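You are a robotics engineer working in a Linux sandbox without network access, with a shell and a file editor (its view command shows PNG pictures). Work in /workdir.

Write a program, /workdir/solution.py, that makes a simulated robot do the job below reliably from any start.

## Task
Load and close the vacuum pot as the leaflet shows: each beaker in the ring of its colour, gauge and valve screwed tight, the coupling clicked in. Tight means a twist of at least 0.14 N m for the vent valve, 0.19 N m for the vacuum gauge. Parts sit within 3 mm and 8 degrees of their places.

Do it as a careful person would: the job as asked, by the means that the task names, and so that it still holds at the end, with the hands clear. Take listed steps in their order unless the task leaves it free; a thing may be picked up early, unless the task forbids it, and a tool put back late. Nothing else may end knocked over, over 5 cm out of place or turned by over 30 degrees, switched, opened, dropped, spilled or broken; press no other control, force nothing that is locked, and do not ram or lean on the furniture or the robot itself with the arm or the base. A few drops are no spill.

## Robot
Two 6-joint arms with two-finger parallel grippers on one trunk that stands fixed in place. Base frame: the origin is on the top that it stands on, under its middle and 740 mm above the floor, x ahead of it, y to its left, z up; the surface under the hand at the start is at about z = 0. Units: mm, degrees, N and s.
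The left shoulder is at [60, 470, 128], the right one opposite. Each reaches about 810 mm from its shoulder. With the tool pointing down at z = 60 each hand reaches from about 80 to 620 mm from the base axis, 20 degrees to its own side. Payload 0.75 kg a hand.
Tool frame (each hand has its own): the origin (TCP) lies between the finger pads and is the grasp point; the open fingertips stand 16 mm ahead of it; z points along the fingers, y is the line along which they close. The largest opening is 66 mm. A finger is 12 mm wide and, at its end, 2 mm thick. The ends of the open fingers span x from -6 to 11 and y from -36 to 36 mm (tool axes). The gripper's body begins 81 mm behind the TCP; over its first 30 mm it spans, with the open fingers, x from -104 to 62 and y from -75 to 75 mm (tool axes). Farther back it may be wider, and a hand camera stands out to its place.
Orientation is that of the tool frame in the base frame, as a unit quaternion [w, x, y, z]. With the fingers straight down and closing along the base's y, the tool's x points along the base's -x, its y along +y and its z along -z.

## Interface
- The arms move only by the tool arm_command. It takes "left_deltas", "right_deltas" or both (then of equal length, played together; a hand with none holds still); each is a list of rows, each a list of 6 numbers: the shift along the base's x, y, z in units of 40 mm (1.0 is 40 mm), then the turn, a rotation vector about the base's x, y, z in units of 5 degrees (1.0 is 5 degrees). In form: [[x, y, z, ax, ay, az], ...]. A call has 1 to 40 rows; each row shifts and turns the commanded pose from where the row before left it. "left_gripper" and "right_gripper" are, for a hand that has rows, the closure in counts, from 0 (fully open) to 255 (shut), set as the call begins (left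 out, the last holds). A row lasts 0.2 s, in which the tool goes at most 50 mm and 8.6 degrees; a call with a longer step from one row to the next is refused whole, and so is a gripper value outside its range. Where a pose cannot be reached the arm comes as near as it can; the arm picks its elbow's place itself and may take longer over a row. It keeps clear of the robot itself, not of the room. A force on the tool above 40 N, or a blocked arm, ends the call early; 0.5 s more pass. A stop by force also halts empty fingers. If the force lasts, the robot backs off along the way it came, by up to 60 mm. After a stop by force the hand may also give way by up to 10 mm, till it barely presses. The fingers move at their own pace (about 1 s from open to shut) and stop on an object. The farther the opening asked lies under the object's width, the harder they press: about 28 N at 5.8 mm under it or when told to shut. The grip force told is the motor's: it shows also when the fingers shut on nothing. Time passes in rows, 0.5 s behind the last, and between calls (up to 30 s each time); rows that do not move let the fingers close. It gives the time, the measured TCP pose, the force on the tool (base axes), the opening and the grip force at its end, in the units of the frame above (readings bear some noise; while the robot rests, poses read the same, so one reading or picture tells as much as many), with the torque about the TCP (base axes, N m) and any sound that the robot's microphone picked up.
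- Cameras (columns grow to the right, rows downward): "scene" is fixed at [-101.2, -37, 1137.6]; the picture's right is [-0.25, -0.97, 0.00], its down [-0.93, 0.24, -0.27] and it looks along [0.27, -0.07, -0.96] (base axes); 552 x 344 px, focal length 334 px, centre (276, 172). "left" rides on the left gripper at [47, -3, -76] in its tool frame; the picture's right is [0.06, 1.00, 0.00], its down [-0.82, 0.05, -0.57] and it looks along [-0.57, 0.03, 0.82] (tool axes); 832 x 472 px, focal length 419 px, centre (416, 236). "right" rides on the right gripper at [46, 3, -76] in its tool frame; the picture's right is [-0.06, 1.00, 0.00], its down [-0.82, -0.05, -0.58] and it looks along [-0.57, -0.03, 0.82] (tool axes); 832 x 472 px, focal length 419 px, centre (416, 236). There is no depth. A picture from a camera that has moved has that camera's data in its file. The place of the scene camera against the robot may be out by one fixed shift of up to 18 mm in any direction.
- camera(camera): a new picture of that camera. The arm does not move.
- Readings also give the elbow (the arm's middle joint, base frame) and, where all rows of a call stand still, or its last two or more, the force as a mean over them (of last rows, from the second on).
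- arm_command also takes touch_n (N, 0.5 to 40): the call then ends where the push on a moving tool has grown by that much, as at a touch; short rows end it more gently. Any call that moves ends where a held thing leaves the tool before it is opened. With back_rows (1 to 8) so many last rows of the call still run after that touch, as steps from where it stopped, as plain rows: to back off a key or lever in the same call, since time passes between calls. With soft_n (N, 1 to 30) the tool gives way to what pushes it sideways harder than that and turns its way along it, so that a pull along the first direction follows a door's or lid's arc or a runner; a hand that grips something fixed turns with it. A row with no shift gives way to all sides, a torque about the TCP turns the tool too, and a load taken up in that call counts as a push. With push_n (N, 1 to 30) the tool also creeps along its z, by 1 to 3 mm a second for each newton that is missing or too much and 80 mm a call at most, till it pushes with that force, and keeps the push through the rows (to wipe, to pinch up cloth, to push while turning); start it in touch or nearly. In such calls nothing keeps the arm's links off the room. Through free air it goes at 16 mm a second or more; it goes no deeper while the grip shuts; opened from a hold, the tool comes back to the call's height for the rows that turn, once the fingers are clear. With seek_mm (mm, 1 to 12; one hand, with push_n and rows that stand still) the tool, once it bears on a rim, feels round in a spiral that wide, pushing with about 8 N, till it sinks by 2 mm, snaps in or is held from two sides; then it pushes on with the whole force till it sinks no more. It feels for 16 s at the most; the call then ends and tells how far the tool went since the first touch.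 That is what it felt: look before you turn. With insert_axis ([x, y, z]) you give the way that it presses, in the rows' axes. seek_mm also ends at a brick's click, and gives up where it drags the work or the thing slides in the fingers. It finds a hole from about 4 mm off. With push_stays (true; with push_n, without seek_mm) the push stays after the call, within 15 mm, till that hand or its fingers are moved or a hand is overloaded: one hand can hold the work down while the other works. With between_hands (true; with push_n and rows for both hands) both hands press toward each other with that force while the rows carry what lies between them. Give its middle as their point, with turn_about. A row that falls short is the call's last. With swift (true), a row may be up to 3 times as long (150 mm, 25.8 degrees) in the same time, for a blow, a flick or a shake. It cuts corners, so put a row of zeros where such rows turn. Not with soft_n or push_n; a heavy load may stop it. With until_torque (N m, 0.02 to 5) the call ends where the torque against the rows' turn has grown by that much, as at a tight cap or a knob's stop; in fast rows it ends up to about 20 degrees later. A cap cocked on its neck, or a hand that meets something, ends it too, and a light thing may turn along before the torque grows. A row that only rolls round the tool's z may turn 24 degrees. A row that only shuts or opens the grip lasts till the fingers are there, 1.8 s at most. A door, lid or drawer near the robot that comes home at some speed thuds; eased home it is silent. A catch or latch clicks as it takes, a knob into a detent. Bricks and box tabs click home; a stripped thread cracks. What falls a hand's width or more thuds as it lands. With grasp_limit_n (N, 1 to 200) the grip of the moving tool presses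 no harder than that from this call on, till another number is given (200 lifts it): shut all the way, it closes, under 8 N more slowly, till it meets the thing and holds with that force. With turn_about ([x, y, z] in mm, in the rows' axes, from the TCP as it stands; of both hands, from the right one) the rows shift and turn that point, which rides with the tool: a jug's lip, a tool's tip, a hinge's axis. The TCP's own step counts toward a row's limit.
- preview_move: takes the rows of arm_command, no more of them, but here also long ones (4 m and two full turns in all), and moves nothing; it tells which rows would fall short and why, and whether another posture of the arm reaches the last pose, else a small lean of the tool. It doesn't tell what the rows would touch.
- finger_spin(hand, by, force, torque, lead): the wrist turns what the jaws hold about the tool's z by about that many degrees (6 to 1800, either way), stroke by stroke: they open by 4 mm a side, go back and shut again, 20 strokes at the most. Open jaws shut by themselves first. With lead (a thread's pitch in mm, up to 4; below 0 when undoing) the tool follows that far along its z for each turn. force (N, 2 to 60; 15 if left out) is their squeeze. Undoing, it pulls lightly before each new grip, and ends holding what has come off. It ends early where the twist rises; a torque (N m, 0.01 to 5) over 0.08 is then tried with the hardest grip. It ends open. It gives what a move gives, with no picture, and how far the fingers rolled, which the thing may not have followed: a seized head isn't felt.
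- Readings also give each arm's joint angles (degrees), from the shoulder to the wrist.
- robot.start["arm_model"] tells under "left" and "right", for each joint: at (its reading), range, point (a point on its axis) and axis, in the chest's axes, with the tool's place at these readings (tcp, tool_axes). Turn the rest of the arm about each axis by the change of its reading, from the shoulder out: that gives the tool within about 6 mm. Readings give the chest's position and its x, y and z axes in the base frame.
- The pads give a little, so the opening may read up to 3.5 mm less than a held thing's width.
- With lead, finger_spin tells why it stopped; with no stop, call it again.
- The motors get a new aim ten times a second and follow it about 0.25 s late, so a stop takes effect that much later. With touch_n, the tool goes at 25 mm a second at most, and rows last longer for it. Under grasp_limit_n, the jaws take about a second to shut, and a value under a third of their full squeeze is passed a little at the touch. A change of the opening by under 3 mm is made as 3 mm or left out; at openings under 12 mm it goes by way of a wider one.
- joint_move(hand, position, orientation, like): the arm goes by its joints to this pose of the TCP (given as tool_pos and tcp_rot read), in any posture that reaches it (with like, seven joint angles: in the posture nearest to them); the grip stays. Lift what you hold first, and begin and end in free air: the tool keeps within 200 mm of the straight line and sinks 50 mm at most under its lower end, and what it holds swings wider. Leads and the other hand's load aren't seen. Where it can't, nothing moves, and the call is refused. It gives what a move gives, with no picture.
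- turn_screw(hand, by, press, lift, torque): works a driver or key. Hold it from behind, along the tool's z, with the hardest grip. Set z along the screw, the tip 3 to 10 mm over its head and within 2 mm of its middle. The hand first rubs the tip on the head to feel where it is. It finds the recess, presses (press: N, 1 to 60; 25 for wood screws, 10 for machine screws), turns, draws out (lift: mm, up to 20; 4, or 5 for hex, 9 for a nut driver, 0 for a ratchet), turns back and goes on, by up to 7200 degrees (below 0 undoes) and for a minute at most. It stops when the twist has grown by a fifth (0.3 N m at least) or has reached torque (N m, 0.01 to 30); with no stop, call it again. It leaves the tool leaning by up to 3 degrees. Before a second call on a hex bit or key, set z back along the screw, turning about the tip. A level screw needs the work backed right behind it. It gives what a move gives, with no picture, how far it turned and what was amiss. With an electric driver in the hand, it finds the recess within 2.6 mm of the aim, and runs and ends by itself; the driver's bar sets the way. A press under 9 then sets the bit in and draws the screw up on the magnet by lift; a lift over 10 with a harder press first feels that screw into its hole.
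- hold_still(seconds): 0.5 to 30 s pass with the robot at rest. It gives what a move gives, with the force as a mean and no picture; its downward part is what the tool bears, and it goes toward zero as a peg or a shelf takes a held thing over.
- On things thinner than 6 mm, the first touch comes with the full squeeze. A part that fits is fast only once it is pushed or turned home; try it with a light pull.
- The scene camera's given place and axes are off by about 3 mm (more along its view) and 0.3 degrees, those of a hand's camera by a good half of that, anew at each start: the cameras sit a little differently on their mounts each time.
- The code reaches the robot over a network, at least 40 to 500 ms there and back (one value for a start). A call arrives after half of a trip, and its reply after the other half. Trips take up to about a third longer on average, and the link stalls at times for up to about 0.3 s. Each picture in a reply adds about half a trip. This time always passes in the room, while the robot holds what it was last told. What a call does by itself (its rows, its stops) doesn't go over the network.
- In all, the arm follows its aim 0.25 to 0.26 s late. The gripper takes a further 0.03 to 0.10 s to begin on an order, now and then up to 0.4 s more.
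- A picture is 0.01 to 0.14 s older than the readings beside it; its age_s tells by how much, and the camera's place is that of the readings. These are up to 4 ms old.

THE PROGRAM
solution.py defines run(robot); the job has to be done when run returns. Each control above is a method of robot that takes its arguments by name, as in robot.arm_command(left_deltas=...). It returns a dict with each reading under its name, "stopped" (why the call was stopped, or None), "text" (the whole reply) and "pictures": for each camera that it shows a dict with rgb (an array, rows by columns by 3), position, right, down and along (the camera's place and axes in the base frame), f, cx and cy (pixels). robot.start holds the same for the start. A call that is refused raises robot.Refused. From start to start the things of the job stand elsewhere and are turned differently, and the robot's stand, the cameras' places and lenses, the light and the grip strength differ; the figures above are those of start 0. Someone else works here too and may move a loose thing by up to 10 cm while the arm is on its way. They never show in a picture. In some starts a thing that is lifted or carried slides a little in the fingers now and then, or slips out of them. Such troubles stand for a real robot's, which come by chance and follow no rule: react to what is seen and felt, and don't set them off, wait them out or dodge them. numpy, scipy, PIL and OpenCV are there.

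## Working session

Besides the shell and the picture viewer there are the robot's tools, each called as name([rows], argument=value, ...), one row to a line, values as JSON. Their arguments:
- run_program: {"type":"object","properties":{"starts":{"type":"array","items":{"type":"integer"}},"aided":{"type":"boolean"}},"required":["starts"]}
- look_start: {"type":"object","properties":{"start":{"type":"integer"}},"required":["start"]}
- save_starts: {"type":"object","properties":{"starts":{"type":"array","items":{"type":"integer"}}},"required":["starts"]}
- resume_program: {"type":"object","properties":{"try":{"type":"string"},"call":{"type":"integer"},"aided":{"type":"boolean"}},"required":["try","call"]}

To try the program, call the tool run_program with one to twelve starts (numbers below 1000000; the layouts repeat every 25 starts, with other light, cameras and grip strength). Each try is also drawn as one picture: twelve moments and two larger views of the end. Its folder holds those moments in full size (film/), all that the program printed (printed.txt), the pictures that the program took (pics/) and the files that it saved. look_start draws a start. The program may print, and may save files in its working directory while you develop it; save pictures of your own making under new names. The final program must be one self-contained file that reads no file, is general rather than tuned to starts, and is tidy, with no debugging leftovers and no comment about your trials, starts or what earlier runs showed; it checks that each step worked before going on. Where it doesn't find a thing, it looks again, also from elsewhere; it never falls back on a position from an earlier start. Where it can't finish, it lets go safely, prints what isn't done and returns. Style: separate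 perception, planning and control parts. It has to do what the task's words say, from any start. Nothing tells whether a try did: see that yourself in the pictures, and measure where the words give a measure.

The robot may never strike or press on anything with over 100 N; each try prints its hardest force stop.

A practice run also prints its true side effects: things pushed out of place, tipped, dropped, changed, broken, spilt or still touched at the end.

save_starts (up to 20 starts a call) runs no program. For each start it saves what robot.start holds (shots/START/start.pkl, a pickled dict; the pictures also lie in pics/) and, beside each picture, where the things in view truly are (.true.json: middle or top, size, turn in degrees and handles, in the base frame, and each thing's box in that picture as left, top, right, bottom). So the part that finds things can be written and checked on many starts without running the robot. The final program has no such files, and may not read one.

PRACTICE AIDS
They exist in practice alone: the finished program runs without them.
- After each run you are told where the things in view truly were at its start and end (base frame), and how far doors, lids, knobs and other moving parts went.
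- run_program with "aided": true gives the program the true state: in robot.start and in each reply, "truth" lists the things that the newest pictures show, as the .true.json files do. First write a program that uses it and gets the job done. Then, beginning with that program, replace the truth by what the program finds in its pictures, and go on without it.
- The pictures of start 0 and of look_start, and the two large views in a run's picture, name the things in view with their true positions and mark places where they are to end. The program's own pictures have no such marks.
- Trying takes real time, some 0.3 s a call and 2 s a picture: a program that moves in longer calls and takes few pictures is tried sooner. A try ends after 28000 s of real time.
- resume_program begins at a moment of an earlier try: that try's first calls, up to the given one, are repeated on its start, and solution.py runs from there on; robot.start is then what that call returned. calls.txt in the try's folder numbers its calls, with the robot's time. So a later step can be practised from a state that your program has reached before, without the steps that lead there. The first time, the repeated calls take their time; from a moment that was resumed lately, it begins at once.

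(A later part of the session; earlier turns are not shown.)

```bash
cd /workdir && cat src/50_job.py
```

```text
# --------------------------------------------------------------------------------------
# The job
# --------------------------------------------------------------------------------------

class Job:
    """The leaflet's steps, each one checked by eye and done again if need be."""

    ATTEMPTS = 8
    ENTRY_TRIES = 8
    STANDING_DRIFTS = (variances(0.3, 0, 0, 0.2), variances(3, 0, 0, 0.8))
    HELD_DRIFTS = (in_grip(0.15, 0.05, 0.2, 0.2), in_grip(1.5, 0.3, 2, 1), in_grip(5, 0.5, 6, 4))

    def __init__(self, robot):
        self.arms = {side: Arm(robot, side) for side in SIDES}
        self.pot = Thing("pot", POT, 0.0)
        self.carrier = Thing("carrier", CARRIER, BOARD_TOP)
        self.lid = Thing("lid", LID, BOARD_TOP)
        self.ring = Thing("sealing ring", RING, BOARD_TOP)
        self.beakers = [Thing(f"{colour} beaker", RED_BEAKER if colour == "red" else PLAIN_BEAKER, BOARD_TOP)
                        for colour, _ in SEATS]
        self.parts = [Carrier(self.carrier, self.pot, [0, 0, 8.3]),
                      *(Beaker(beaker, self.carrier, [*seat, 4.0]) for beaker, (_, seat) in zip(self.beakers, SEATS)),
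                      Ring(self.ring, self.pot, [0, 0, 69.0]),
                      Lid(self.lid, self.pot, [0, 0, 68.0]),
                      Gauge(Thing("vacuum gauge", GAUGE, BOARD_TOP + 7), self.lid, 0.0),
                      Valve(Thing("vent valve", VALVE, BOARD_TOP + 7), self.lid, PORT_SPACING),
                      Coupling(Thing("hose coupling", COUPLING, BOARD_TOP + 3), self.lid, -PORT_SPACING)]
        self.scene = Scene([arm.calibration for arm in self.arms.values()],
                           [self.pot] + [part.thing for part in self.parts])

    # Looking

    def tour(self, arm, poses):
        """Pictures from each of the poses."""
        pictures = []
        for tool in poses:
            arm.travel(tool, TRAVEL_HEIGHT - 40, 45)
            pictures.append(arm.snap())
        return pictures

    def rest(self, arm):
        if not arm.is_at(rest_pose(arm.side), (20, 20, 10, 10)):
            arm.travel(rest_pose(arm.side), TRAVEL_HEIGHT, 45)

    def other(self, arm):
        return self.arms["left" if arm.side == "right" else "right"]

    def survey(self):
        """Calibrate each arm on a large thing and find all things; looks round again while something is missing."""
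        pictures = {side: [] for side in SIDES}
        anchors = {"left": self.carrier, "right": self.ring}
        calibrated = set()
        for turned in (0, 15, -15):
            for side, arm in self.arms.items():
                pictures[side] = self.tour(arm, survey_poses(arm, turned))
                self.rest(arm)
                if side not in calibrated:
                    anchors[side].place = pose([150, -250 * MIRROR[side], BOARD_TOP])
                    if self.scene.calibrate(anchors[side], pictures[side]):
                        calibrated.add(side)
                        self.scene.put(anchors[side], anchors[side].place, STANDING)
                        self.scene.discover(anchors[side], pictures[side][-4:], 5)
            if len(calibrated) == len(SIDES):
                self.discover_all(pictures)
                if self.take_stock(pictures["left"] + pictures["right"]):
                    return
        raise Setback("not found: " + ", ".join(thing.name for thing in self.scene.things if not thing.known))

    def discover_all(self, pictures):
        """Search each half of the table, first for the things with most to show."""
        for thing in sorted(self.scene.things, key=lambda thing: thing.shape is PLAIN_BEAKER):
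            for side in SIDES if thing is self.lid else SIDES[::-1]:
                if not thing.known:
                    middle = [150, 0 if thing is self.pot else -250 * MIRROR[side], thing.foot_z]
                    self.scene.put(thing, pose(middle), STANDING)
                    thing.known = self.scene.discover(thing, pictures[side], SEARCH_REACH)

    def take_stock(self, pictures):
        """Refine all places together and settle what looks alike; returns whether everything is known."""
        self.scene.reconcile(pictures, 3)
        for thing in self.scene.things:
            if thing.known and thing.shape.keyed:
                self.scene.orient(thing, pictures)
        self.scene.reconcile(pictures, 1)
        return all(thing.known for thing in self.scene.things) and self.tell_white_from_grey(pictures)

    def tell_white_from_grey(self, pictures):
        white, grey = (beaker for beaker in self.beakers if beaker.shape is PLAIN_BEAKER)
        tones = np.array([[self.scene.tone(beaker, RESIN, picture, picture.tones()[BRIGHTNESS]) for beaker in (white, grey)]
                          for picture in pictures])
        gaps = np.diff(tones[np.isfinite(tones).all(axis=1)])
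        if len(gaps) and np.median(gaps) > 0:
            places = white.place, grey.place
            self.scene.put(white, places[1], STANDING)
            self.scene.put(grey, places[0], STANDING)
        return len(gaps) > 0

    def find_again(self, thing):
        """Look from several sides for a thing that is no longer where it was. The closed pot is known by its lid."""
        landmark = self.lid if thing is self.pot and self.lid.base else thing
        before = upright(thing.pose, thing.position[2])
        arm = self.arms["left" if thing.position[1] > 0 else "right"]
        if any(other.holder is arm for other in self.scene.things):
            arm = self.other(arm)
        self.rest(self.other(arm))
        arm.grip(FULL_OPENING)
        for count, reach in ((3, 115), (len(SURVEY), SEARCH_REACH)):
            pictures = self.tour(arm, poses_showing(arm, before[:3, 3], count))
            for height in dict.fromkeys([before[2, 3], thing.foot_z]):
                self.scene.put(thing, at_height(before, height), variances(2, 4, 0.05, 2))
                if self.scene.discover(landmark, pictures, reach):
                    if landmark.shape.keyed:
                        self.scene.orient(landmark, pictures)
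                    if self.scene.track([landmark], pictures, self.STANDING_DRIFTS):
                        return
                thing.known = False
        raise Setback(f"the {thing.name} is nowhere to be seen")

    def look(self, arms, *things):
        """Bring the places of the things up to date and return those that showed.

        It is a setback if a thing does not show, unless it is seated on something that does.
        """
        pictures, shown = [arm.snap() for arm in arms], []
        for thing in things:
            members = thing.stack if thing in self.seated else [thing]
            found = self.scene.track(members, pictures, self.HELD_DRIFTS if thing.holder else self.STANDING_DRIFTS)
            if not found:
                members[-1].known = thing.holder is not None
                raise Setback(f"the {thing.name} is not where it was")
            shown += found
        return shown

    @property
    def seated(self):
        return [self.pot] + [part.thing for part in self.parts if part.engaged and not part.thing.holder]

    # Picking up and letting go

    def grasp_for(self, part):
        """The best grasp that the arm can take, as a pose against the part's position."""
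        neighbours = [thing for thing in self.scene.things
                      if thing.known and thing is not part.thing and thing.shape.radius < 30]
        for tool in part.grasps(neighbours):
            if part.arm.is_free(tool):
                return shifted(tool, -part.thing.position)
        raise Setback(f"the {part.thing.name} is out of reach")

    def pick(self, part):
        """Come down on a part, looking all the way, grip it and lift it."""
        arm, thing = part.arm, part.thing

        def over(height):
            return arm.raised(shifted(grasp, thing.position), height)

        arm.take_aim()
        arm.grip(FULL_OPENING)
        grasp = shifted(part.grasps([])[0], 15 * direction(azimuth(arm.side, thing.position)) - thing.position)
        arm.travel(over(100), TRAVEL_HEIGHT)
        self.look([arm], thing)
        arm.grip(part.opening)
        grasp = self.grasp_for(part)
        arm.move(over(45))
        self.look([arm], thing)
        arm.settle(over(45), (1.5, 4, 1, 2))
        arm.move(shifted(grasp, thing.position), 15)
        self.look([arm], thing)
        arm.settle(shifted(grasp, thing.position), (0.7, 1.0, 0.8, 2), tries=6)
        self.take(part, part.grip_force)
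        arm.load, arm.clicked = part.weight, False
        part.picked_at, part.search = arm.tool, SeatSearch(part.play)
        self.scene.loosen(thing, part.sagging)
        arm.move(arm.raised(arm.tool, 30), 8)

    def take(self, part, force, width=None):
        """Close the fingers on a part."""
        arm, width = part.arm, width or part.width
        for _ in range(3):
            arm.grip(0, force)
            if arm.opening < width + 1.5:
                break
        if abs(arm.opening - width) > 3.5:
            opening = arm.opening
            arm.grip(part.opening)
            raise Setback(f"the fingers stopped at {opening} mm, which is not the {part.thing.name}")
        self.scene.put(part.thing, part.gripped(), part.unsteady, arm)

    def let_go(self, part, spread):
        """Open the fingers; the part may settle by `spread`, and what it rests on may have been jostled."""
        arm, to_base = part.arm, inverse(part.base.pose)
        arm.load, part.released_at = 0.0, to_base @ arm.tool
        self.scene.put(part.thing, to_base @ part.thing.pose, spread, base=part.base)
        self.scene.loosen(part.base, variances(0.5, 0, 0, 0.4))
        arm.grip(part.release_opening or part.opening)

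    # Bringing a part to its seat

    def carrying_height(self, part):
        """The TCP's height at which the held part clears what stands in and on the pot."""
        top = max(thing.position[2] + thing.shape.height for thing in self.seated)
        return top + 22 + (part.arm.tool[2, 3] - part.thing.position[2])

    def choose_heading(self, part):
        for part.heading in part.headings():
            if part.arm.reaches(part.holding_pose(part.depth + 5)):
                return
        raise Setback(f"the place for the {part.thing.name} is out of reach")

    def line_up(self, part, arms, lift, drop=0.0):
        """Hold the part, as the cameras see it, so that sinking by `drop` brings it to `lift` over its seat."""
        arm, thing = part.arm, part.thing
        if not arm.is_near(part.holding_pose(lift, drop)):
            height = self.carrying_height(part)
            arm.travel(arm.lifted(part.holding_pose(lift, drop), height), height, 25)
            self.look(arms, thing, part.base)
        if not arm.is_at(part.holding_pose(lift, drop), (3, 3, 2, 8), thing.place[:3, 3]):
            arm.move(part.holding_pose(lift, drop), 12)
        for _ in range(6):
            self.look(arms, thing, part.base)
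            if arm.is_at(part.holding_pose(lift, drop), np.multiply(part.slack, 1.4), thing.place[:3, 3]):
                return
            arm.settle(part.holding_pose(lift, drop), part.slack, thing.place[:3, 3], tries=16)

    def enter(self, part, arms):
        """Bring a part's foot past the mouth of its seat, feeling round the place that the cameras show."""
        arm = part.arm
        self.choose_heading(part)
        if part.clearance:
            self.line_up(part, arms, part.clearance)
        for _ in range(self.ENTRY_TRIES):
            self.line_up(part, arms, part.depth, 7.0)
            arm.sink(-4.0 - part.insertion())
            arm.settle(part.holding_pose(part.depth, -part.insertion()), part.last_slack, part.thing.place[:3, 3])
            arm.sink(part.free_depth - part.insertion())
            shift, _, yaw = part.deviation()
            if self.goes_in(part, arms):
                return
            part.search.missed(np.r_[shift[:2], yaw])
            arm.back_off(7.0 + part.insertion())
        raise Setback(f"the {part.thing.name} does not enter its place")

    def goes_in(self, part, arms):
        """Whether a part that has been let down on its mouth has entered; a fitting that rubs gets a light push."""
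        if part.insertion() < 1.0:
            return False
        for _ in range(3):
            if isinstance(part, Fitting) and part.insertion() < part.free_depth - 1.0:
                part.arm.press(5.0)
        self.look(arms, part.thing)
        return part.has_entered()

    def set_down(self, part, arms):
        """Lower a part that has entered the rest of the way, and let it go on its seat."""
        arm, thing = part.arm, part.thing
        if part.depth - part.insertion() > 10:
            arm.move(part.holding_pose(0, 4), 6, free=False)
            self.look(arms, thing)
        if part.depth - part.insertion() > 3:
            arm.settle(part.holding_pose(0, 4), part.slack, thing.place[:3, 3], 4)
        arm.sink(part.depth - part.insertion() + 0.5)
        if not part.is_seated(4.0):
            raise Setback(f"the {thing.name} is caught above its seat")
        part.engaged = True
        self.let_go(part, variances(1.0, 1.5, 0.8, 1.0))

    def inspect(self, part, arms):
        """Draw back and see whether the part sits where it should; a loose one that does not is to be picked again."""
        arm, thing = part.arm, part.thing
        released = part.base.pose @ part.released_at
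        view = arm.lifted(released, part.target()[2, 3] + part.grip_height + 35)
        if arm.is_near(released):
            arm.move(view, 12)
        else:
            arm.travel(view, TRAVEL_HEIGHT)
        arm.grip(FULL_OPENING)
        thing.known = thing in self.look(arms, thing) or part.fastened
        if not (thing.known and part.is_seated(4.0 if part.fastened else 2.8)):
            part.engaged = part.fastened
            raise Setback(f"the {thing.name} does not sit right")
        self.scene.put(thing, upright(thing.place, part.seat[2, 3]), variances(0.5, 0.15, 0.05, 0.4), base=part.base)
        part.placed = True

    # Fastening

    def regrip(self, part):
        """Bring the open fingers round a fitting that stands in its port."""
        arm = part.arm
        if not arm.is_at(part.regrip_pose(), (3, 4, 2, 8)):
            arm.grip(part.release_opening)
            arm.travel(part.regrip_pose(), TRAVEL_HEIGHT, 12)
        self.look([arm], part.thing)
        arm.settle(part.regrip_pose(), (0.6, 2.0, 0.8, 8))

    def screw_in(self, part):
        """Turn stroke by stroke until the fitting is tight; one that has slid in the fingers is first gripped anew."""
        for _ in range(12):
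            if part.thing.holder is None:
                self.regrip(part)
            if not part.has_slid():
                self.stroke(part)
            part.engaged = True
            self.let_go(part, variances(0.7, 1.0, 0.5, 0.1))
            if part.fastened:
                return
            part.arm.roll(-part.STROKE / 2 - part.arm.rolled)
        raise Setback(f"the {part.thing.name} does not come tight")

    def stroke(self, part):
        """Run a fitting in with a light grip, which spares the lid, or near its seat tighten it with a firm one."""
        arm = part.arm
        angle = part.STROKE / 2 - arm.rolled
        last = part.turned + angle > part.TURN - 60
        self.take(part, FIRM if last else part.running_force)
        arm.press(4.0)
        if last:
            self.tighten(part)
            return
        arm.roll(angle, part.PITCH * angle / 360)
        if not part.turned:
            self.check_thread(part, angle)
        part.turned += angle

    def check_thread(self, part, angle):
        """The first stroke must have drawn the fitting in; if not, it is undone before the fingers let go."""
        self.scene.loosen(part.thing, part.unsteady)
        self.look([part.arm], part.thing)
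        if part.insertion() < part.free_depth - 1.0:
            part.engaged = False
            part.arm.roll(-angle - 10)
            self.take(part, FIRM)
            raise Setback(f"the thread of the {part.thing.name} does not take")

    def tighten(self, part):
        """Turn on in small steps until the twist has grown well over what counts as tight."""
        arm = part.arm
        free = max(part.TURN - part.turned - 60, 0)
        if free:
            arm.roll(free, part.PITCH * free / 360)
        part.turned += free
        while not part.fastened and arm.rolled < part.STROKE / 2 + 5:
            step = 2.0 if part.tightness() > 0.4 else 4.0
            arm.roll(step, part.PITCH * step / 360)
            part.turned += step
            part.twists.append(arm.twist)
            part.fastened = part.tightness() >= 1.45

    def click_in(self, part):
        """Push the coupling in until it stands firm, take a better hold and push on until it clicks."""
        arm = part.arm

        def push(forces, depth=np.inf):
            for force in forces:
                if not arm.clicked and part.insertion() < depth:
                    arm.press(force)

        for _ in range(3):
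            if not part.engaged:
                push((8, 10, 12, 14, 17, 20), part.depth - 3.5)
                self.look([arm], part.thing)
                part.engaged = arm.clicked or part.insertion() > 7.0
        if not part.engaged:
            raise Setback(f"the {part.thing.name} sticks in the mouth of its port")
        if part.thing.holder:
            self.let_go(part, variances(0.7, 1.0, 1.5, 0.1))
        if not arm.clicked:
            self.regrip(part)
            self.take(part, FIRM, part.BARB_WIDTH)
            push((10, 14, 18, 22, 24, 26, 28, 30, 32, 34, 36))
            self.let_go(part, variances(0.7, 1.5, 1.0, 0.1))
        if not arm.clicked:
            raise Setback(f"the {part.thing.name} does not click")
        part.fastened = True
        self.scene.put(part.thing, part.seat, variances(0.7, 0.4, 1.0, 0.1), base=part.base)

    # The steps

    def attempt(self, part):
        """Go on with a part from where it stands; the other hand's camera looks on if the part is a large one."""
        for thing in (self.pot, part.thing):
            if not thing.known:
                self.find_again(thing)
        part.arm = part.arm or self.arms["left" if part.thing.position[1] > 0 else "right"]
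        arms, other = [part.arm], self.other(part.arm)
        if part.watched:
            arms.append(other)
            other.grip(FULL_OPENING)
            other.travel(watch_pose(other.side, part.target()[:3, 3]), TRAVEL_HEIGHT)
        else:
            self.rest(other)
        if not part.engaged:
            if part.thing.holder is None:
                self.pick(part)
            self.enter(part, arms)
        if isinstance(part, Threaded) and not part.fastened:
            self.screw_in(part)
        elif isinstance(part, Coupling) and not part.fastened:
            self.click_in(part)
        elif not part.engaged:
            self.set_down(part, arms)
        self.inspect(part, arms)

    def recover(self, part):
        """After a setback: notice what has left the fingers and get the hand clear."""
        arm = part.arm
        if part.thing.holder:
            arm.relax()
        if part.thing.holder and part.engaged:
            self.let_go(part, variances(0.7, 2.5, 1.0, 0.1))
        if part.thing.holder and arm.opening < 4:
            self.let_go(part, STANDING)
            part.thing.known = False
        if part.thing.holder:
            self.scene.loosen(part.thing, self.HELD_DRIFTS[1])
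            part.search = SeatSearch(part.play)
        if arm and arm.tool[2, 3] < TRAVEL_HEIGHT - 30:
            arm.back_off(12)

    def fit(self, part):
        for _ in range(self.ATTEMPTS):
            try:
                return self.attempt(part)
            except Setback as setback:
                print(f"Setback: {setback}.")
                with contextlib.suppress(Setback):
                    self.recover(part)
        raise Setback(f"the {part.thing.name} could not be fitted")

    def put_back(self, part):
        """Set a part that is still in the hand down where it came from, unless it stands in its port."""
        arm = part.arm
        with contextlib.suppress(Setback):
            if not part.engaged:
                above = arm.above(part.picked_at, 8)
                arm.travel(above, self.carrying_height(part), 20)
                arm.settle(above, part.slack)
                arm.sink(10)
        self.let_go(part, STANDING)

    def withdraw(self):
        """Leave both hands empty and clear of the work."""
        for part in self.parts:
            with contextlib.suppress(Setback):
                if part.thing.holder:
                    self.put_back(part)
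        for arm in sorted(self.arms.values(), key=lambda arm: abs(arm.tool[1, 3]), reverse=True):
            with contextlib.suppress(Setback):
                self.rest(arm)

    def verify(self):
        """A last look at the closed pot: whatever no longer sits in its place does not count as done."""
        arm = self.arms["right"]
        self.rest(self.other(arm))
        pictures = self.tour(arm, poses_showing(arm, self.lid.position, 2))
        for part in self.parts:
            if self.lid in part.thing.stack:
                self.scene.track(part.thing.stack, pictures, self.STANDING_DRIFTS)
        for part in self.parts:
            part.placed = part.is_seated(4.0)
        if not all(part.placed for part in self.parts):
            raise Setback("something has come out of place")

    def run(self):
        self.survey()
        for part in self.parts:
            self.fit(part)
        self.verify()


def run(robot):
    job = Job(robot)
    try:
        job.run()
        print("The vacuum pot is loaded and closed.")
    except (Setback, ArithmeticError, ValueError, cv2.error) as failure:
        print(f"Giving up: {failure}. Not done:", ", ".join(part.thing.name for part in job.parts if not part.placed))
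    finally:
        job.withdraw()
```

```bash
cd /workdir && cat src/25_scene.py
```

```text
# --------------------------------------------------------------------------------------
# Perception: where the things are
# --------------------------------------------------------------------------------------

def motions(offsets):
    """Poses of shifts and rotation vectors, six numbers each."""
    offsets = np.asarray(offsets, float)
    result = np.tile(np.eye(4), offsets.shape[:-1] + (1, 1))
    result[..., :3, :3] = Rotation.from_rotvec(np.radians(offsets[..., 3:])).as_matrix()
    result[..., :3, 3] = offsets[..., :3]
    return result


def offset_between(first, second):
    return pose_error(np.eye(4), inverse(first) @ second)


def variances(sideways, height, tilt, yaw):
    return np.diag(np.square([sideways, sideways, height, tilt, tilt, yaw], dtype=float))


def in_grip(along_pads, across_pads, swing, twist):
    """Covariance, in the tool's frame, of a thing that slides, swings and twists between the pads."""
    return np.diag(np.square([0.6 * along_pads, across_pads, along_pads, 0.25 * swing, swing, twist], dtype=float))


def carried(place):
    """How small motions of a frame show as motions of something fixed to it at `place`."""
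    back = place[:3, :3].T
    return np.block([[back, back @ np.radians(np.cross(place[:3, 3], np.eye(3)))], [np.zeros((3, 3)), back]])


SEARCH_REACH = 190.0
STANDING = variances(2, 0.1, 0.05, 2)
MISLAID = variances(30, 0.1, 0.05, 30)


def grid(*axes):
    return np.array(np.meshgrid(*axes, indexing="ij"), float).reshape(len(axes), -1).T


def steps_within(reach, step):
    count = int(np.ceil(reach / step))
    return np.arange(-count, count + 1) * step


def upright(place, z):
    return pose([place[0, 3], place[1, 3], z], about_z(yaw_of(place)))


class Thing:
    """Something on the table. Its `place` is given against the tool of the arm that holds it (`holder`), or
    against the thing that it has been put on (`base`), or else in the base frame."""

    def __init__(self, name, shape, foot_z):
        self.name, self.shape, self.foot_z = name, shape, foot_z
        self.place = pose([0, 0, foot_z])
        self.holder = self.base = None
        self.known = False

    @property
    def pose(self):
        if self.holder:
            return self.holder.tool @ self.place
        return self.base.pose @ self.place if self.base else self.place

    @property
    def stack(self):
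        """The thing itself and all that it rests on."""
        return [self] + (self.base.stack if self.base else [])

    @property
    def position(self):
        return self.pose[:3, 3]

    def rides_with(self, picture):
        """Whether it is held by the hand whose camera took the picture."""
        return self.holder is not None and self.holder.calibration is picture.calibration

    def seen_from(self, picture):
        """Its pose in a picture's camera frame."""
        if self.rides_with(picture):
            return inverse(picture.calibration.camera_in_tool()) @ self.place
        return inverse(picture.camera) @ self.pose

    def pixel_size(self, picture):
        """How many mm a pixel spans at its top."""
        return np.linalg.norm(apply(self.seen_from(picture), [0, 0, self.shape.height])) / picture.focal


class Sighting:
    """A shape fitted to the edges of one picture.

    `seen` is its pose in the camera's frame; an offset d from there has the log likelihood
    pull.d - d.information.d / 2. `support` is the share of its edges in view that the picture bears out.
    """

    def __init__(self, picture, outline, start, prior, window):
        self.picture, self.seen = picture, start
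        self.information, self.pull = np.zeros((6, 6)), np.zeros(6)
        self.support = self.count = 0
        points, tangents, numbers = outline
        stiffness = np.linalg.inv(prior)
        for width in np.r_[np.geomspace(window, 2.0, 2 + int(window / 2)), 2.0]:
            shown = picture.shows(apply(self.seen, points))
            shown &= np.bincount(numbers, shown)[numbers] > 3
            if shown.sum() < 12:
                self.support = 0
                return
            self._refine(points[shown], tangents[shown], numbers[shown], width, start, stiffness)

    def _refine(self, points, tangents, numbers, window, start, stiffness):
        """One robust step. Each edge has an offset of its own, for errors of the model and for blur."""
        picture, rotation = self.picture, self.seen[:3, :3]
        placed = apply(self.seen, points)
        normals = picture.normals(placed, tangents @ rotation.T)
        misfit, quality = picture.edges_near(picture.project(placed), normals, window)
        scale = picture.focal / placed[:, 2:]
        outward = scale * np.c_[normals, -(normals * placed[:, :2]).sum(axis=1) / placed[:, 2]] @ rotation
        own = numbers[:, None] == np.unique(numbers)
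        slopes = np.c_[outward, np.radians(np.cross(points, outward)), own]
        restraint = np.diag(np.r_[np.zeros(6), 1 / (0.25 ** 2 + (0.12 * (scale.T @ own)[0] / own.sum(axis=0)) ** 2)])
        prior = np.pad(stiffness, (0, own.shape[1]))
        drift = np.pad(offset_between(start, self.seen), (0, own.shape[1]))
        noise, step = window / 4, np.zeros(slopes.shape[1])
        for _ in range(4):
            weights = quality / (noise ** 2 + (misfit - slopes @ step) ** 2)
            normal = slopes.T @ (weights[:, None] * slopes) + restraint
            step = np.linalg.solve(normal + prior, slopes.T @ (weights * misfit) - prior @ drift)
        self.seen = self.seen @ motions(step[:6])
        self.information = normal[:6, :6] - normal[:6, 6:] @ np.linalg.solve(normal[6:, 6:], normal[6:, :6])
        self.pull = stiffness @ (drift + step)[:6]
        self.count = len(points)
        self.support = float(np.mean((quality > 0) & (np.abs(misfit - slopes @ step) < 0.8)))
        self.detail = numbers, misfit - slopes[:, :6] @ step[:6], quality, scale[:, 0], picture.project(placed), normals


class Scene:
    """A Kalman filter over the errors of both arms and the places of all things."""

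    GATE = 30.0
    NOISE = variances(0.15, 0.25, 0.15, 0.15)

    def __init__(self, calibrations, things):
        self.calibrations, self.things = list(calibrations), list(things)
        sizes = [len(Calibration.SPREAD)] * len(self.calibrations) + [6] * len(self.things)
        self.slots = {member: slice(end - size, end)
                      for member, size, end in zip(self.calibrations + self.things, sizes, np.cumsum(sizes))}
        self.covariance = np.zeros((sum(sizes), sum(sizes)))
        self.dice = np.random.default_rng(0)
        for calibration in self.calibrations:
            self.forget(calibration, np.diag(Calibration.SPREAD ** 2))

    def forget(self, member, covariance):
        """Keep the estimate of an arm's errors or of a thing's place, but start its uncertainty afresh."""
        slot = self.slots[member]
        self.covariance[slot, :] = self.covariance[:, slot] = 0
        self.covariance[slot, slot] = covariance

    def loosen(self, thing, covariance):
        """Allow for a motion of a thing: in its own frame or, if it is held, in the tool's."""
        frame = carried(thing.place) if thing.holder else np.eye(6)
        self.covariance[self.slots[thing], self.slots[thing]] += frame @ covariance @ frame.T

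    def put(self, thing, place, covariance, holder=None, base=None):
        thing.place, thing.holder, thing.base, thing.known = place, holder, base, True
        self.forget(thing, 0)
        self.loosen(thing, covariance)

    def slopes(self, thing, picture):
        """How the thing's pose in a picture depends on the state."""
        seen = thing.seen_from(picture)
        slopes = np.zeros((6, len(self.covariance)))
        for member in thing.stack:
            slopes[:, self.slots[member]] = carried(inverse(member.pose) @ thing.pose)
        for calibration in {picture.calibration, thing.holder.calibration if thing.holder else picture.calibration}:
            for index, errors in enumerate(np.eye(len(Calibration.SPREAD)) * 1e-3):
                calibration.errors += errors
                slopes[:, self.slots[calibration].start + index] = offset_between(seen, thing.seen_from(picture)) / 1e-3
                calibration.errors -= errors
        return slopes

    def uncertainty(self, thing, picture):
        slopes = self.slopes(thing, picture)
        return slopes @ self.covariance @ slopes.T + self.NOISE

    def fuse(self, thing, sighting, roughness=1.0):
        """Take a sighting in, unless it is too surprising; returns how surprising it is."""
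        slopes = self.slopes(thing, sighting.picture)
        shared = self.covariance @ slopes.T
        expected = slopes @ shared + self.NOISE * roughness ** 2
        information = sighting.information
        predicted = offset_between(sighting.seen, thing.seen_from(sighting.picture))
        gain = np.linalg.inv(np.eye(6) + information @ expected)
        force = gain @ (sighting.pull - information @ predicted)
        final = predicted + expected @ force
        surprise = final @ information @ final - 2 * sighting.pull @ final + force @ expected @ force
        if surprise < self.GATE:
            change = shared @ force
            self.covariance -= shared @ gain @ information @ shared.T
            self.covariance = (self.covariance + self.covariance.T) / 2
            for calibration in self.calibrations:
                calibration.errors += change[self.slots[calibration]]
            for other in self.things:
                other.place = other.place @ motions(change[self.slots[other]])
            if thing.holder:
                meant = sighting.seen @ motions(predicted + slopes @ change)
                thing.place = thing.place @ inverse(thing.seen_from(sighting.picture)) @ meant
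        return surprise

    def hidden(self, thing, seen, points, picture):
        """Which points of a thing, at the pose `seen`, lie behind itself or another thing."""
        hidden = thing.shape.hides(points, inverse(seen)[:3, 3])
        for other in self.things:
            if other.known and other is not thing:
                to_other = inverse(other.seen_from(picture))
                hidden |= other.shape.hides(apply(to_other @ seen, points), to_other[:3, 3])
        return hidden

    def fit(self, thing, picture, seen, prior, window):
        points, tangents, numbers = thing.shape.outline(inverse(seen)[:3, 3])
        open_view = ~self.hidden(thing, seen, points, picture)
        return Sighting(picture, (points[open_view], tangents[open_view], numbers[open_view]), seen, prior, window)

    def match(self, thing, picture, poses, blur):
        """How well the picture's edges and colours go with the thing at each of many poses in the camera's frame."""
        shape, middle = thing.shape, poses[len(poses) // 2]
        points, tangents = shape.sketch
        kept = ~shape.hides(points, inverse(middle)[:3, 3])
        rotations = poses[:, :3, :3].transpose(0, 2, 1).astype(np.float32)
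        origins = poses[:, None, :3, 3].astype(np.float32)
        placed = points[kept].astype(np.float32) @ rotations + origins
        normals = picture.normals(placed, tangents[kept].astype(np.float32) @ rotations)
        field = picture.measure("edges", blur, placed)
        scores = np.sum(field[..., 0] * (normals[..., 0] ** 2 - normals[..., 1] ** 2)
                        + field[..., 1] * 2 * normals[..., 0] * normals[..., 1], axis=1) / max(kept.sum(), 1)
        for colour, patch in shape.patches:
            shares = picture.measure(colour, blur, patch.astype(np.float32) @ rotations + origins)
            scores += 0.6 / len(shape.patches) * shares.mean(axis=1)
        return scores

    def search(self, thing, pictures, reach, turning=0.0):
        """The offsets from its place, within `reach` and `turning`, at which the thing matches the pictures best."""
        views = [(picture, thing.seen_from(picture)) for picture in pictures]
        pixel = min(thing.pixel_size(picture) for picture in pictures)
        deviations = np.sqrt(np.diag(self.uncertainty(thing, pictures[0])))
        rise, tilt = deviations[2], deviations[3:5].max()
        rises = [0.0] if rise * thing.shape.radius < 500 * pixel ** 2 else [-1.3 * rise, 0.0, 1.3 * rise]

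        def scores(offsets, step):
            blur, poses = float(np.ceil(1.1 * step / pixel)) / 2, motions(offsets)
            return sum(self.match(thing, picture, seen @ poses, blur) for picture, seen in views)

        def refine(peak):
            for scale in (1.0, 0.7, 0.45, 0.3):
                fineness = max(scale * step, 2 * pixel)
                if thing.shape.keyed and scale in (1.0, 0.45):
                    near = grid(*peak[:5], steps_within(turning, fineness))
                    peak = near[np.argmax(scores(near, fineness))]
                ray = inverse(views[0][1] @ motions(peak))[:3, 3]
                draws = scale * self.dice.normal(size=(150, 6)) * [step / 2, step / 2, rise, tilt, tilt, step * thing.shape.keyed]
                draws[:, :2] += draws[:, 2:3] * np.clip(ray[:2] / ray[2], -2, 2)
                near = peak + np.vstack([np.zeros(6), draws])
                rated = scores(near, fineness)
                peak = near[np.argmax(rated)]
            return rated.max(), peak

        step = max(4 * pixel, reach / (50 if thing.shape.radius < 50 else 32))
        offsets = grid(steps_within(reach, step), steps_within(reach, step), rises, 0, 0, 0)
        offsets = offsets[self.is_vacant(thing, apply(thing.pose, offsets[:, :3]))]
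        coarse, found = scores(offsets, step) if len(offsets) else np.zeros(1), []
        least = max(0.6 * coarse.max(), 0.02)
        while len(found) < 5 and coarse.max() > least:
            peak = offsets[np.argmax(coarse)]
            coarse[np.hypot(*(offsets - peak)[:, :2].T) < 2.5 * step] = -np.inf
            found.append(refine(peak))
        found.sort(key=lambda candidate: -candidate[0])
        return [peak for score, peak in found if score >= 0.8 * found[0][0]]

    def search_grip(self, thing, picture, spread):
        """The offsets, drawn from the uncertainty of a held thing's place, at which it matches the picture best."""
        seen, root = thing.seen_from(picture), np.linalg.cholesky(spread)

        def ranked(centre, scale, count, blur):
            offsets = centre + scale * self.dice.normal(size=(count, 6)) @ root.T
            return offsets[np.argsort(-self.match(thing, picture, seen @ motions(offsets), blur))]

        offsets, peaks = ranked(np.zeros(6), 1.2, 5000, 3.0), []
        poses = seen @ motions(offsets)
        pixels = picture.project(thing.shape.sketch[0][::4] @ poses[:, :3, :3].transpose(0, 2, 1) + poses[:, None, :3, 3])
        while len(peaks) < 12 and len(offsets):
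            peaks.append(offsets[0])
            apart = np.linalg.norm(pixels - pixels[0], axis=2).mean(axis=1) > 5
            offsets, pixels = offsets[apart], pixels[apart]
        for scale, blur in ((0.3, 2.0), (0.15, 1.5), (0.07, 1.0)):
            peaks = [ranked(peak, scale, 120, blur)[0] for peak in peaks]
        return [np.zeros(6)] + peaks

    def is_vacant(self, thing, positions):
        """Whether no other thing of a like size is known to stand at each of the positions."""
        vacant = np.ones(len(positions), bool)
        for other in self.things:
            if other.known and other is not thing and max(other.shape.radius, thing.shape.radius) < 30:
                apart = positions - other.position
                vacant &= (np.hypot(apart[:, 0], apart[:, 1]) > other.shape.radius) | (np.abs(apart[:, 2]) > 30)
        return vacant

    def sight(self, thing, picture, reach=0.0, turning=0.0):
        """Fit the thing where it is expected, or within `reach` of there; None if it does not show."""
        seen, spread = thing.seen_from(picture), self.uncertainty(thing, picture)
        pixel = thing.pixel_size(picture)
        deviations = np.sqrt(np.diag(spread))
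        reach, turning = max(reach, 3 * deviations[:2].max()), max(turning, min(3 * deviations[5], 180))
        blur = np.hypot(0.5 * deviations[2], thing.shape.radius * np.radians(deviations[3:5].max())) / pixel
        if thing.holder and max(reach, 3 * deviations[2]) > 6 * pixel:
            offsets = self.search_grip(thing, picture, spread)
        elif reach > 3 * pixel and not thing.holder:
            offsets = self.search(thing, [picture], reach, turning)
        else:
            offsets = [np.zeros(6)]
        support, share = (0.55, 0.15) if reach > 6 else (0.42, 0.05)
        if thing.rides_with(picture):
            support = 0.62 if reach > 9 else 0.72
        prior = spread + variances(3 * pixel, 0.1, 0.1, 1.5)
        windows = [3.5] if blur < 1.5 else [3.5, 7.0]
        fits = [self.fit(thing, picture, seen @ motions(offset), prior, window) for offset in offsets for window in windows]
        fits = [fit for fit in fits if fit.support > support and fit.count >= max(20, share * thing.shape.size)]
        return max(fits, key=lambda fit: fit.support ** 4 * fit.count, default=None)

    def observe(self, thing, picture):
        """Refine a known thing's place, and the arm's errors, by a picture; returns whether it showed there."""
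        sighting = self.sight(thing, picture)
        return sighting is not None and self.fuse(thing, sighting) < self.GATE

    def track(self, things, pictures, drifts):
        """Observe a thing and what it rests on, allowing ever more drift until it shows; returns those that showed."""
        missing = list(things)
        for drift in drifts:
            covariance, sought = self.covariance.copy(), missing
            for thing in sought:
                self.loosen(thing, drift)
            missing = [thing for thing in sought if not any([self.observe(thing, picture) for picture in pictures])]
            if missing == sought:
                self.covariance = covariance
            if things[0] not in missing:
                break
        return [thing for thing in things if thing not in missing]

    def calibrate(self, anchor, pictures):
        """A first estimate of an arm's errors from one large thing, which may be moved between two pictures."""
        calibration, height = pictures[0].calibration, anchor.place[2, 3]
        sightings = []
        for picture in pictures:
            sighting = self.sight(anchor, picture, SEARCH_REACH, 40 if sightings else 180)
            if sighting and sighting.support > 0.6:
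                sightings.append(sighting)
                anchor.place = upright(picture.camera @ sighting.seen, height)
        if len(sightings) < 4:
            return False

        def explain(moved_at):
            calibration.errors[:] = 0
            for roughness in (20, 6, 4):
                self.forget(calibration, np.diag(Calibration.SPREAD ** 2))
                cost = 8.0 if moved_at else 0.0
                for number, sighting in enumerate(sightings):
                    if number in (0, moved_at):
                        self.put(anchor, upright(sighting.picture.camera @ sighting.seen, height), MISLAID)
                    cost += min(self.fuse(anchor, sighting, roughness), self.GATE)
            return cost + np.sum((calibration.errors / Calibration.SPREAD) ** 2)

        explain(min(range(len(sightings)), key=explain))
        return True

    def discover(self, thing, pictures, reach):
        """Look for a standing thing, with all that it rests on, within `reach` of its place in several pictures at once."""
        bottom, origin = thing.stack[-1], thing.pose
        place = bottom.place
        for offset in self.search(thing, pictures, reach, 180):
            bottom.place = upright(origin @ motions(offset) @ inverse(origin) @ place, place[2, 3])
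            if any(self.sight(thing, picture) for picture in pictures):
                return True
        bottom.place = place
        return False

    def reconcile(self, pictures, roughness):
        """Estimate everything afresh from pictures of standing things, starting from what is known so far."""
        things = [thing for thing in self.things if thing.known]
        sightings = [(thing, self.sight(thing, picture)) for picture in pictures for thing in things]
        sightings = sorted((pair for pair in sightings if pair[1]), key=lambda pair: -pair[1].support * pair[1].count)
        for calibration in self.calibrations:
            self.forget(calibration, np.diag(Calibration.SPREAD ** 2))
        for thing in things:
            self.put(thing, upright(thing.place, thing.foot_z), MISLAID)
        for thing, sighting in sightings:
            self.fuse(thing, sighting, roughness)

    def tone(self, thing, points, picture, channel):
        """A channel of the picture at points of a thing, leaving out glare; NaN where they do not show."""
        seen = thing.seen_from(picture)
        shown = picture.shows(apply(seen, points))
        if shown.any():
            shown &= ~self.hidden(thing, seen, points + [0, 0, 0.5], picture)
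        if shown.mean() < 0.3:
            return np.nan
        return np.percentile(sample(channel, picture.project(apply(seen, points[shown]))[None]), 30)

    def orient(self, thing, pictures):
        """Turn a thing that is not round, with all that it rests on, to where its key shows best."""
        turns, number, high, low = thing.shape.key
        bottom, contrasts = thing.stack[-1], np.zeros(len(turns))
        places = [bottom.place @ pose([0, 0, 0], about_z(angle)) for angle in turns]
        for picture in pictures:
            channel = picture.tones()[number]
            for index, bottom.place in enumerate(places):
                contrast = self.tone(thing, high, picture, channel) - self.tone(thing, low, picture, channel)
                contrasts[index] += np.nan_to_num(contrast)
        best = np.argmax(contrasts)
        self.put(bottom, places[best if abs(wrap(turns[best])) > 5 else 0], STANDING)
```

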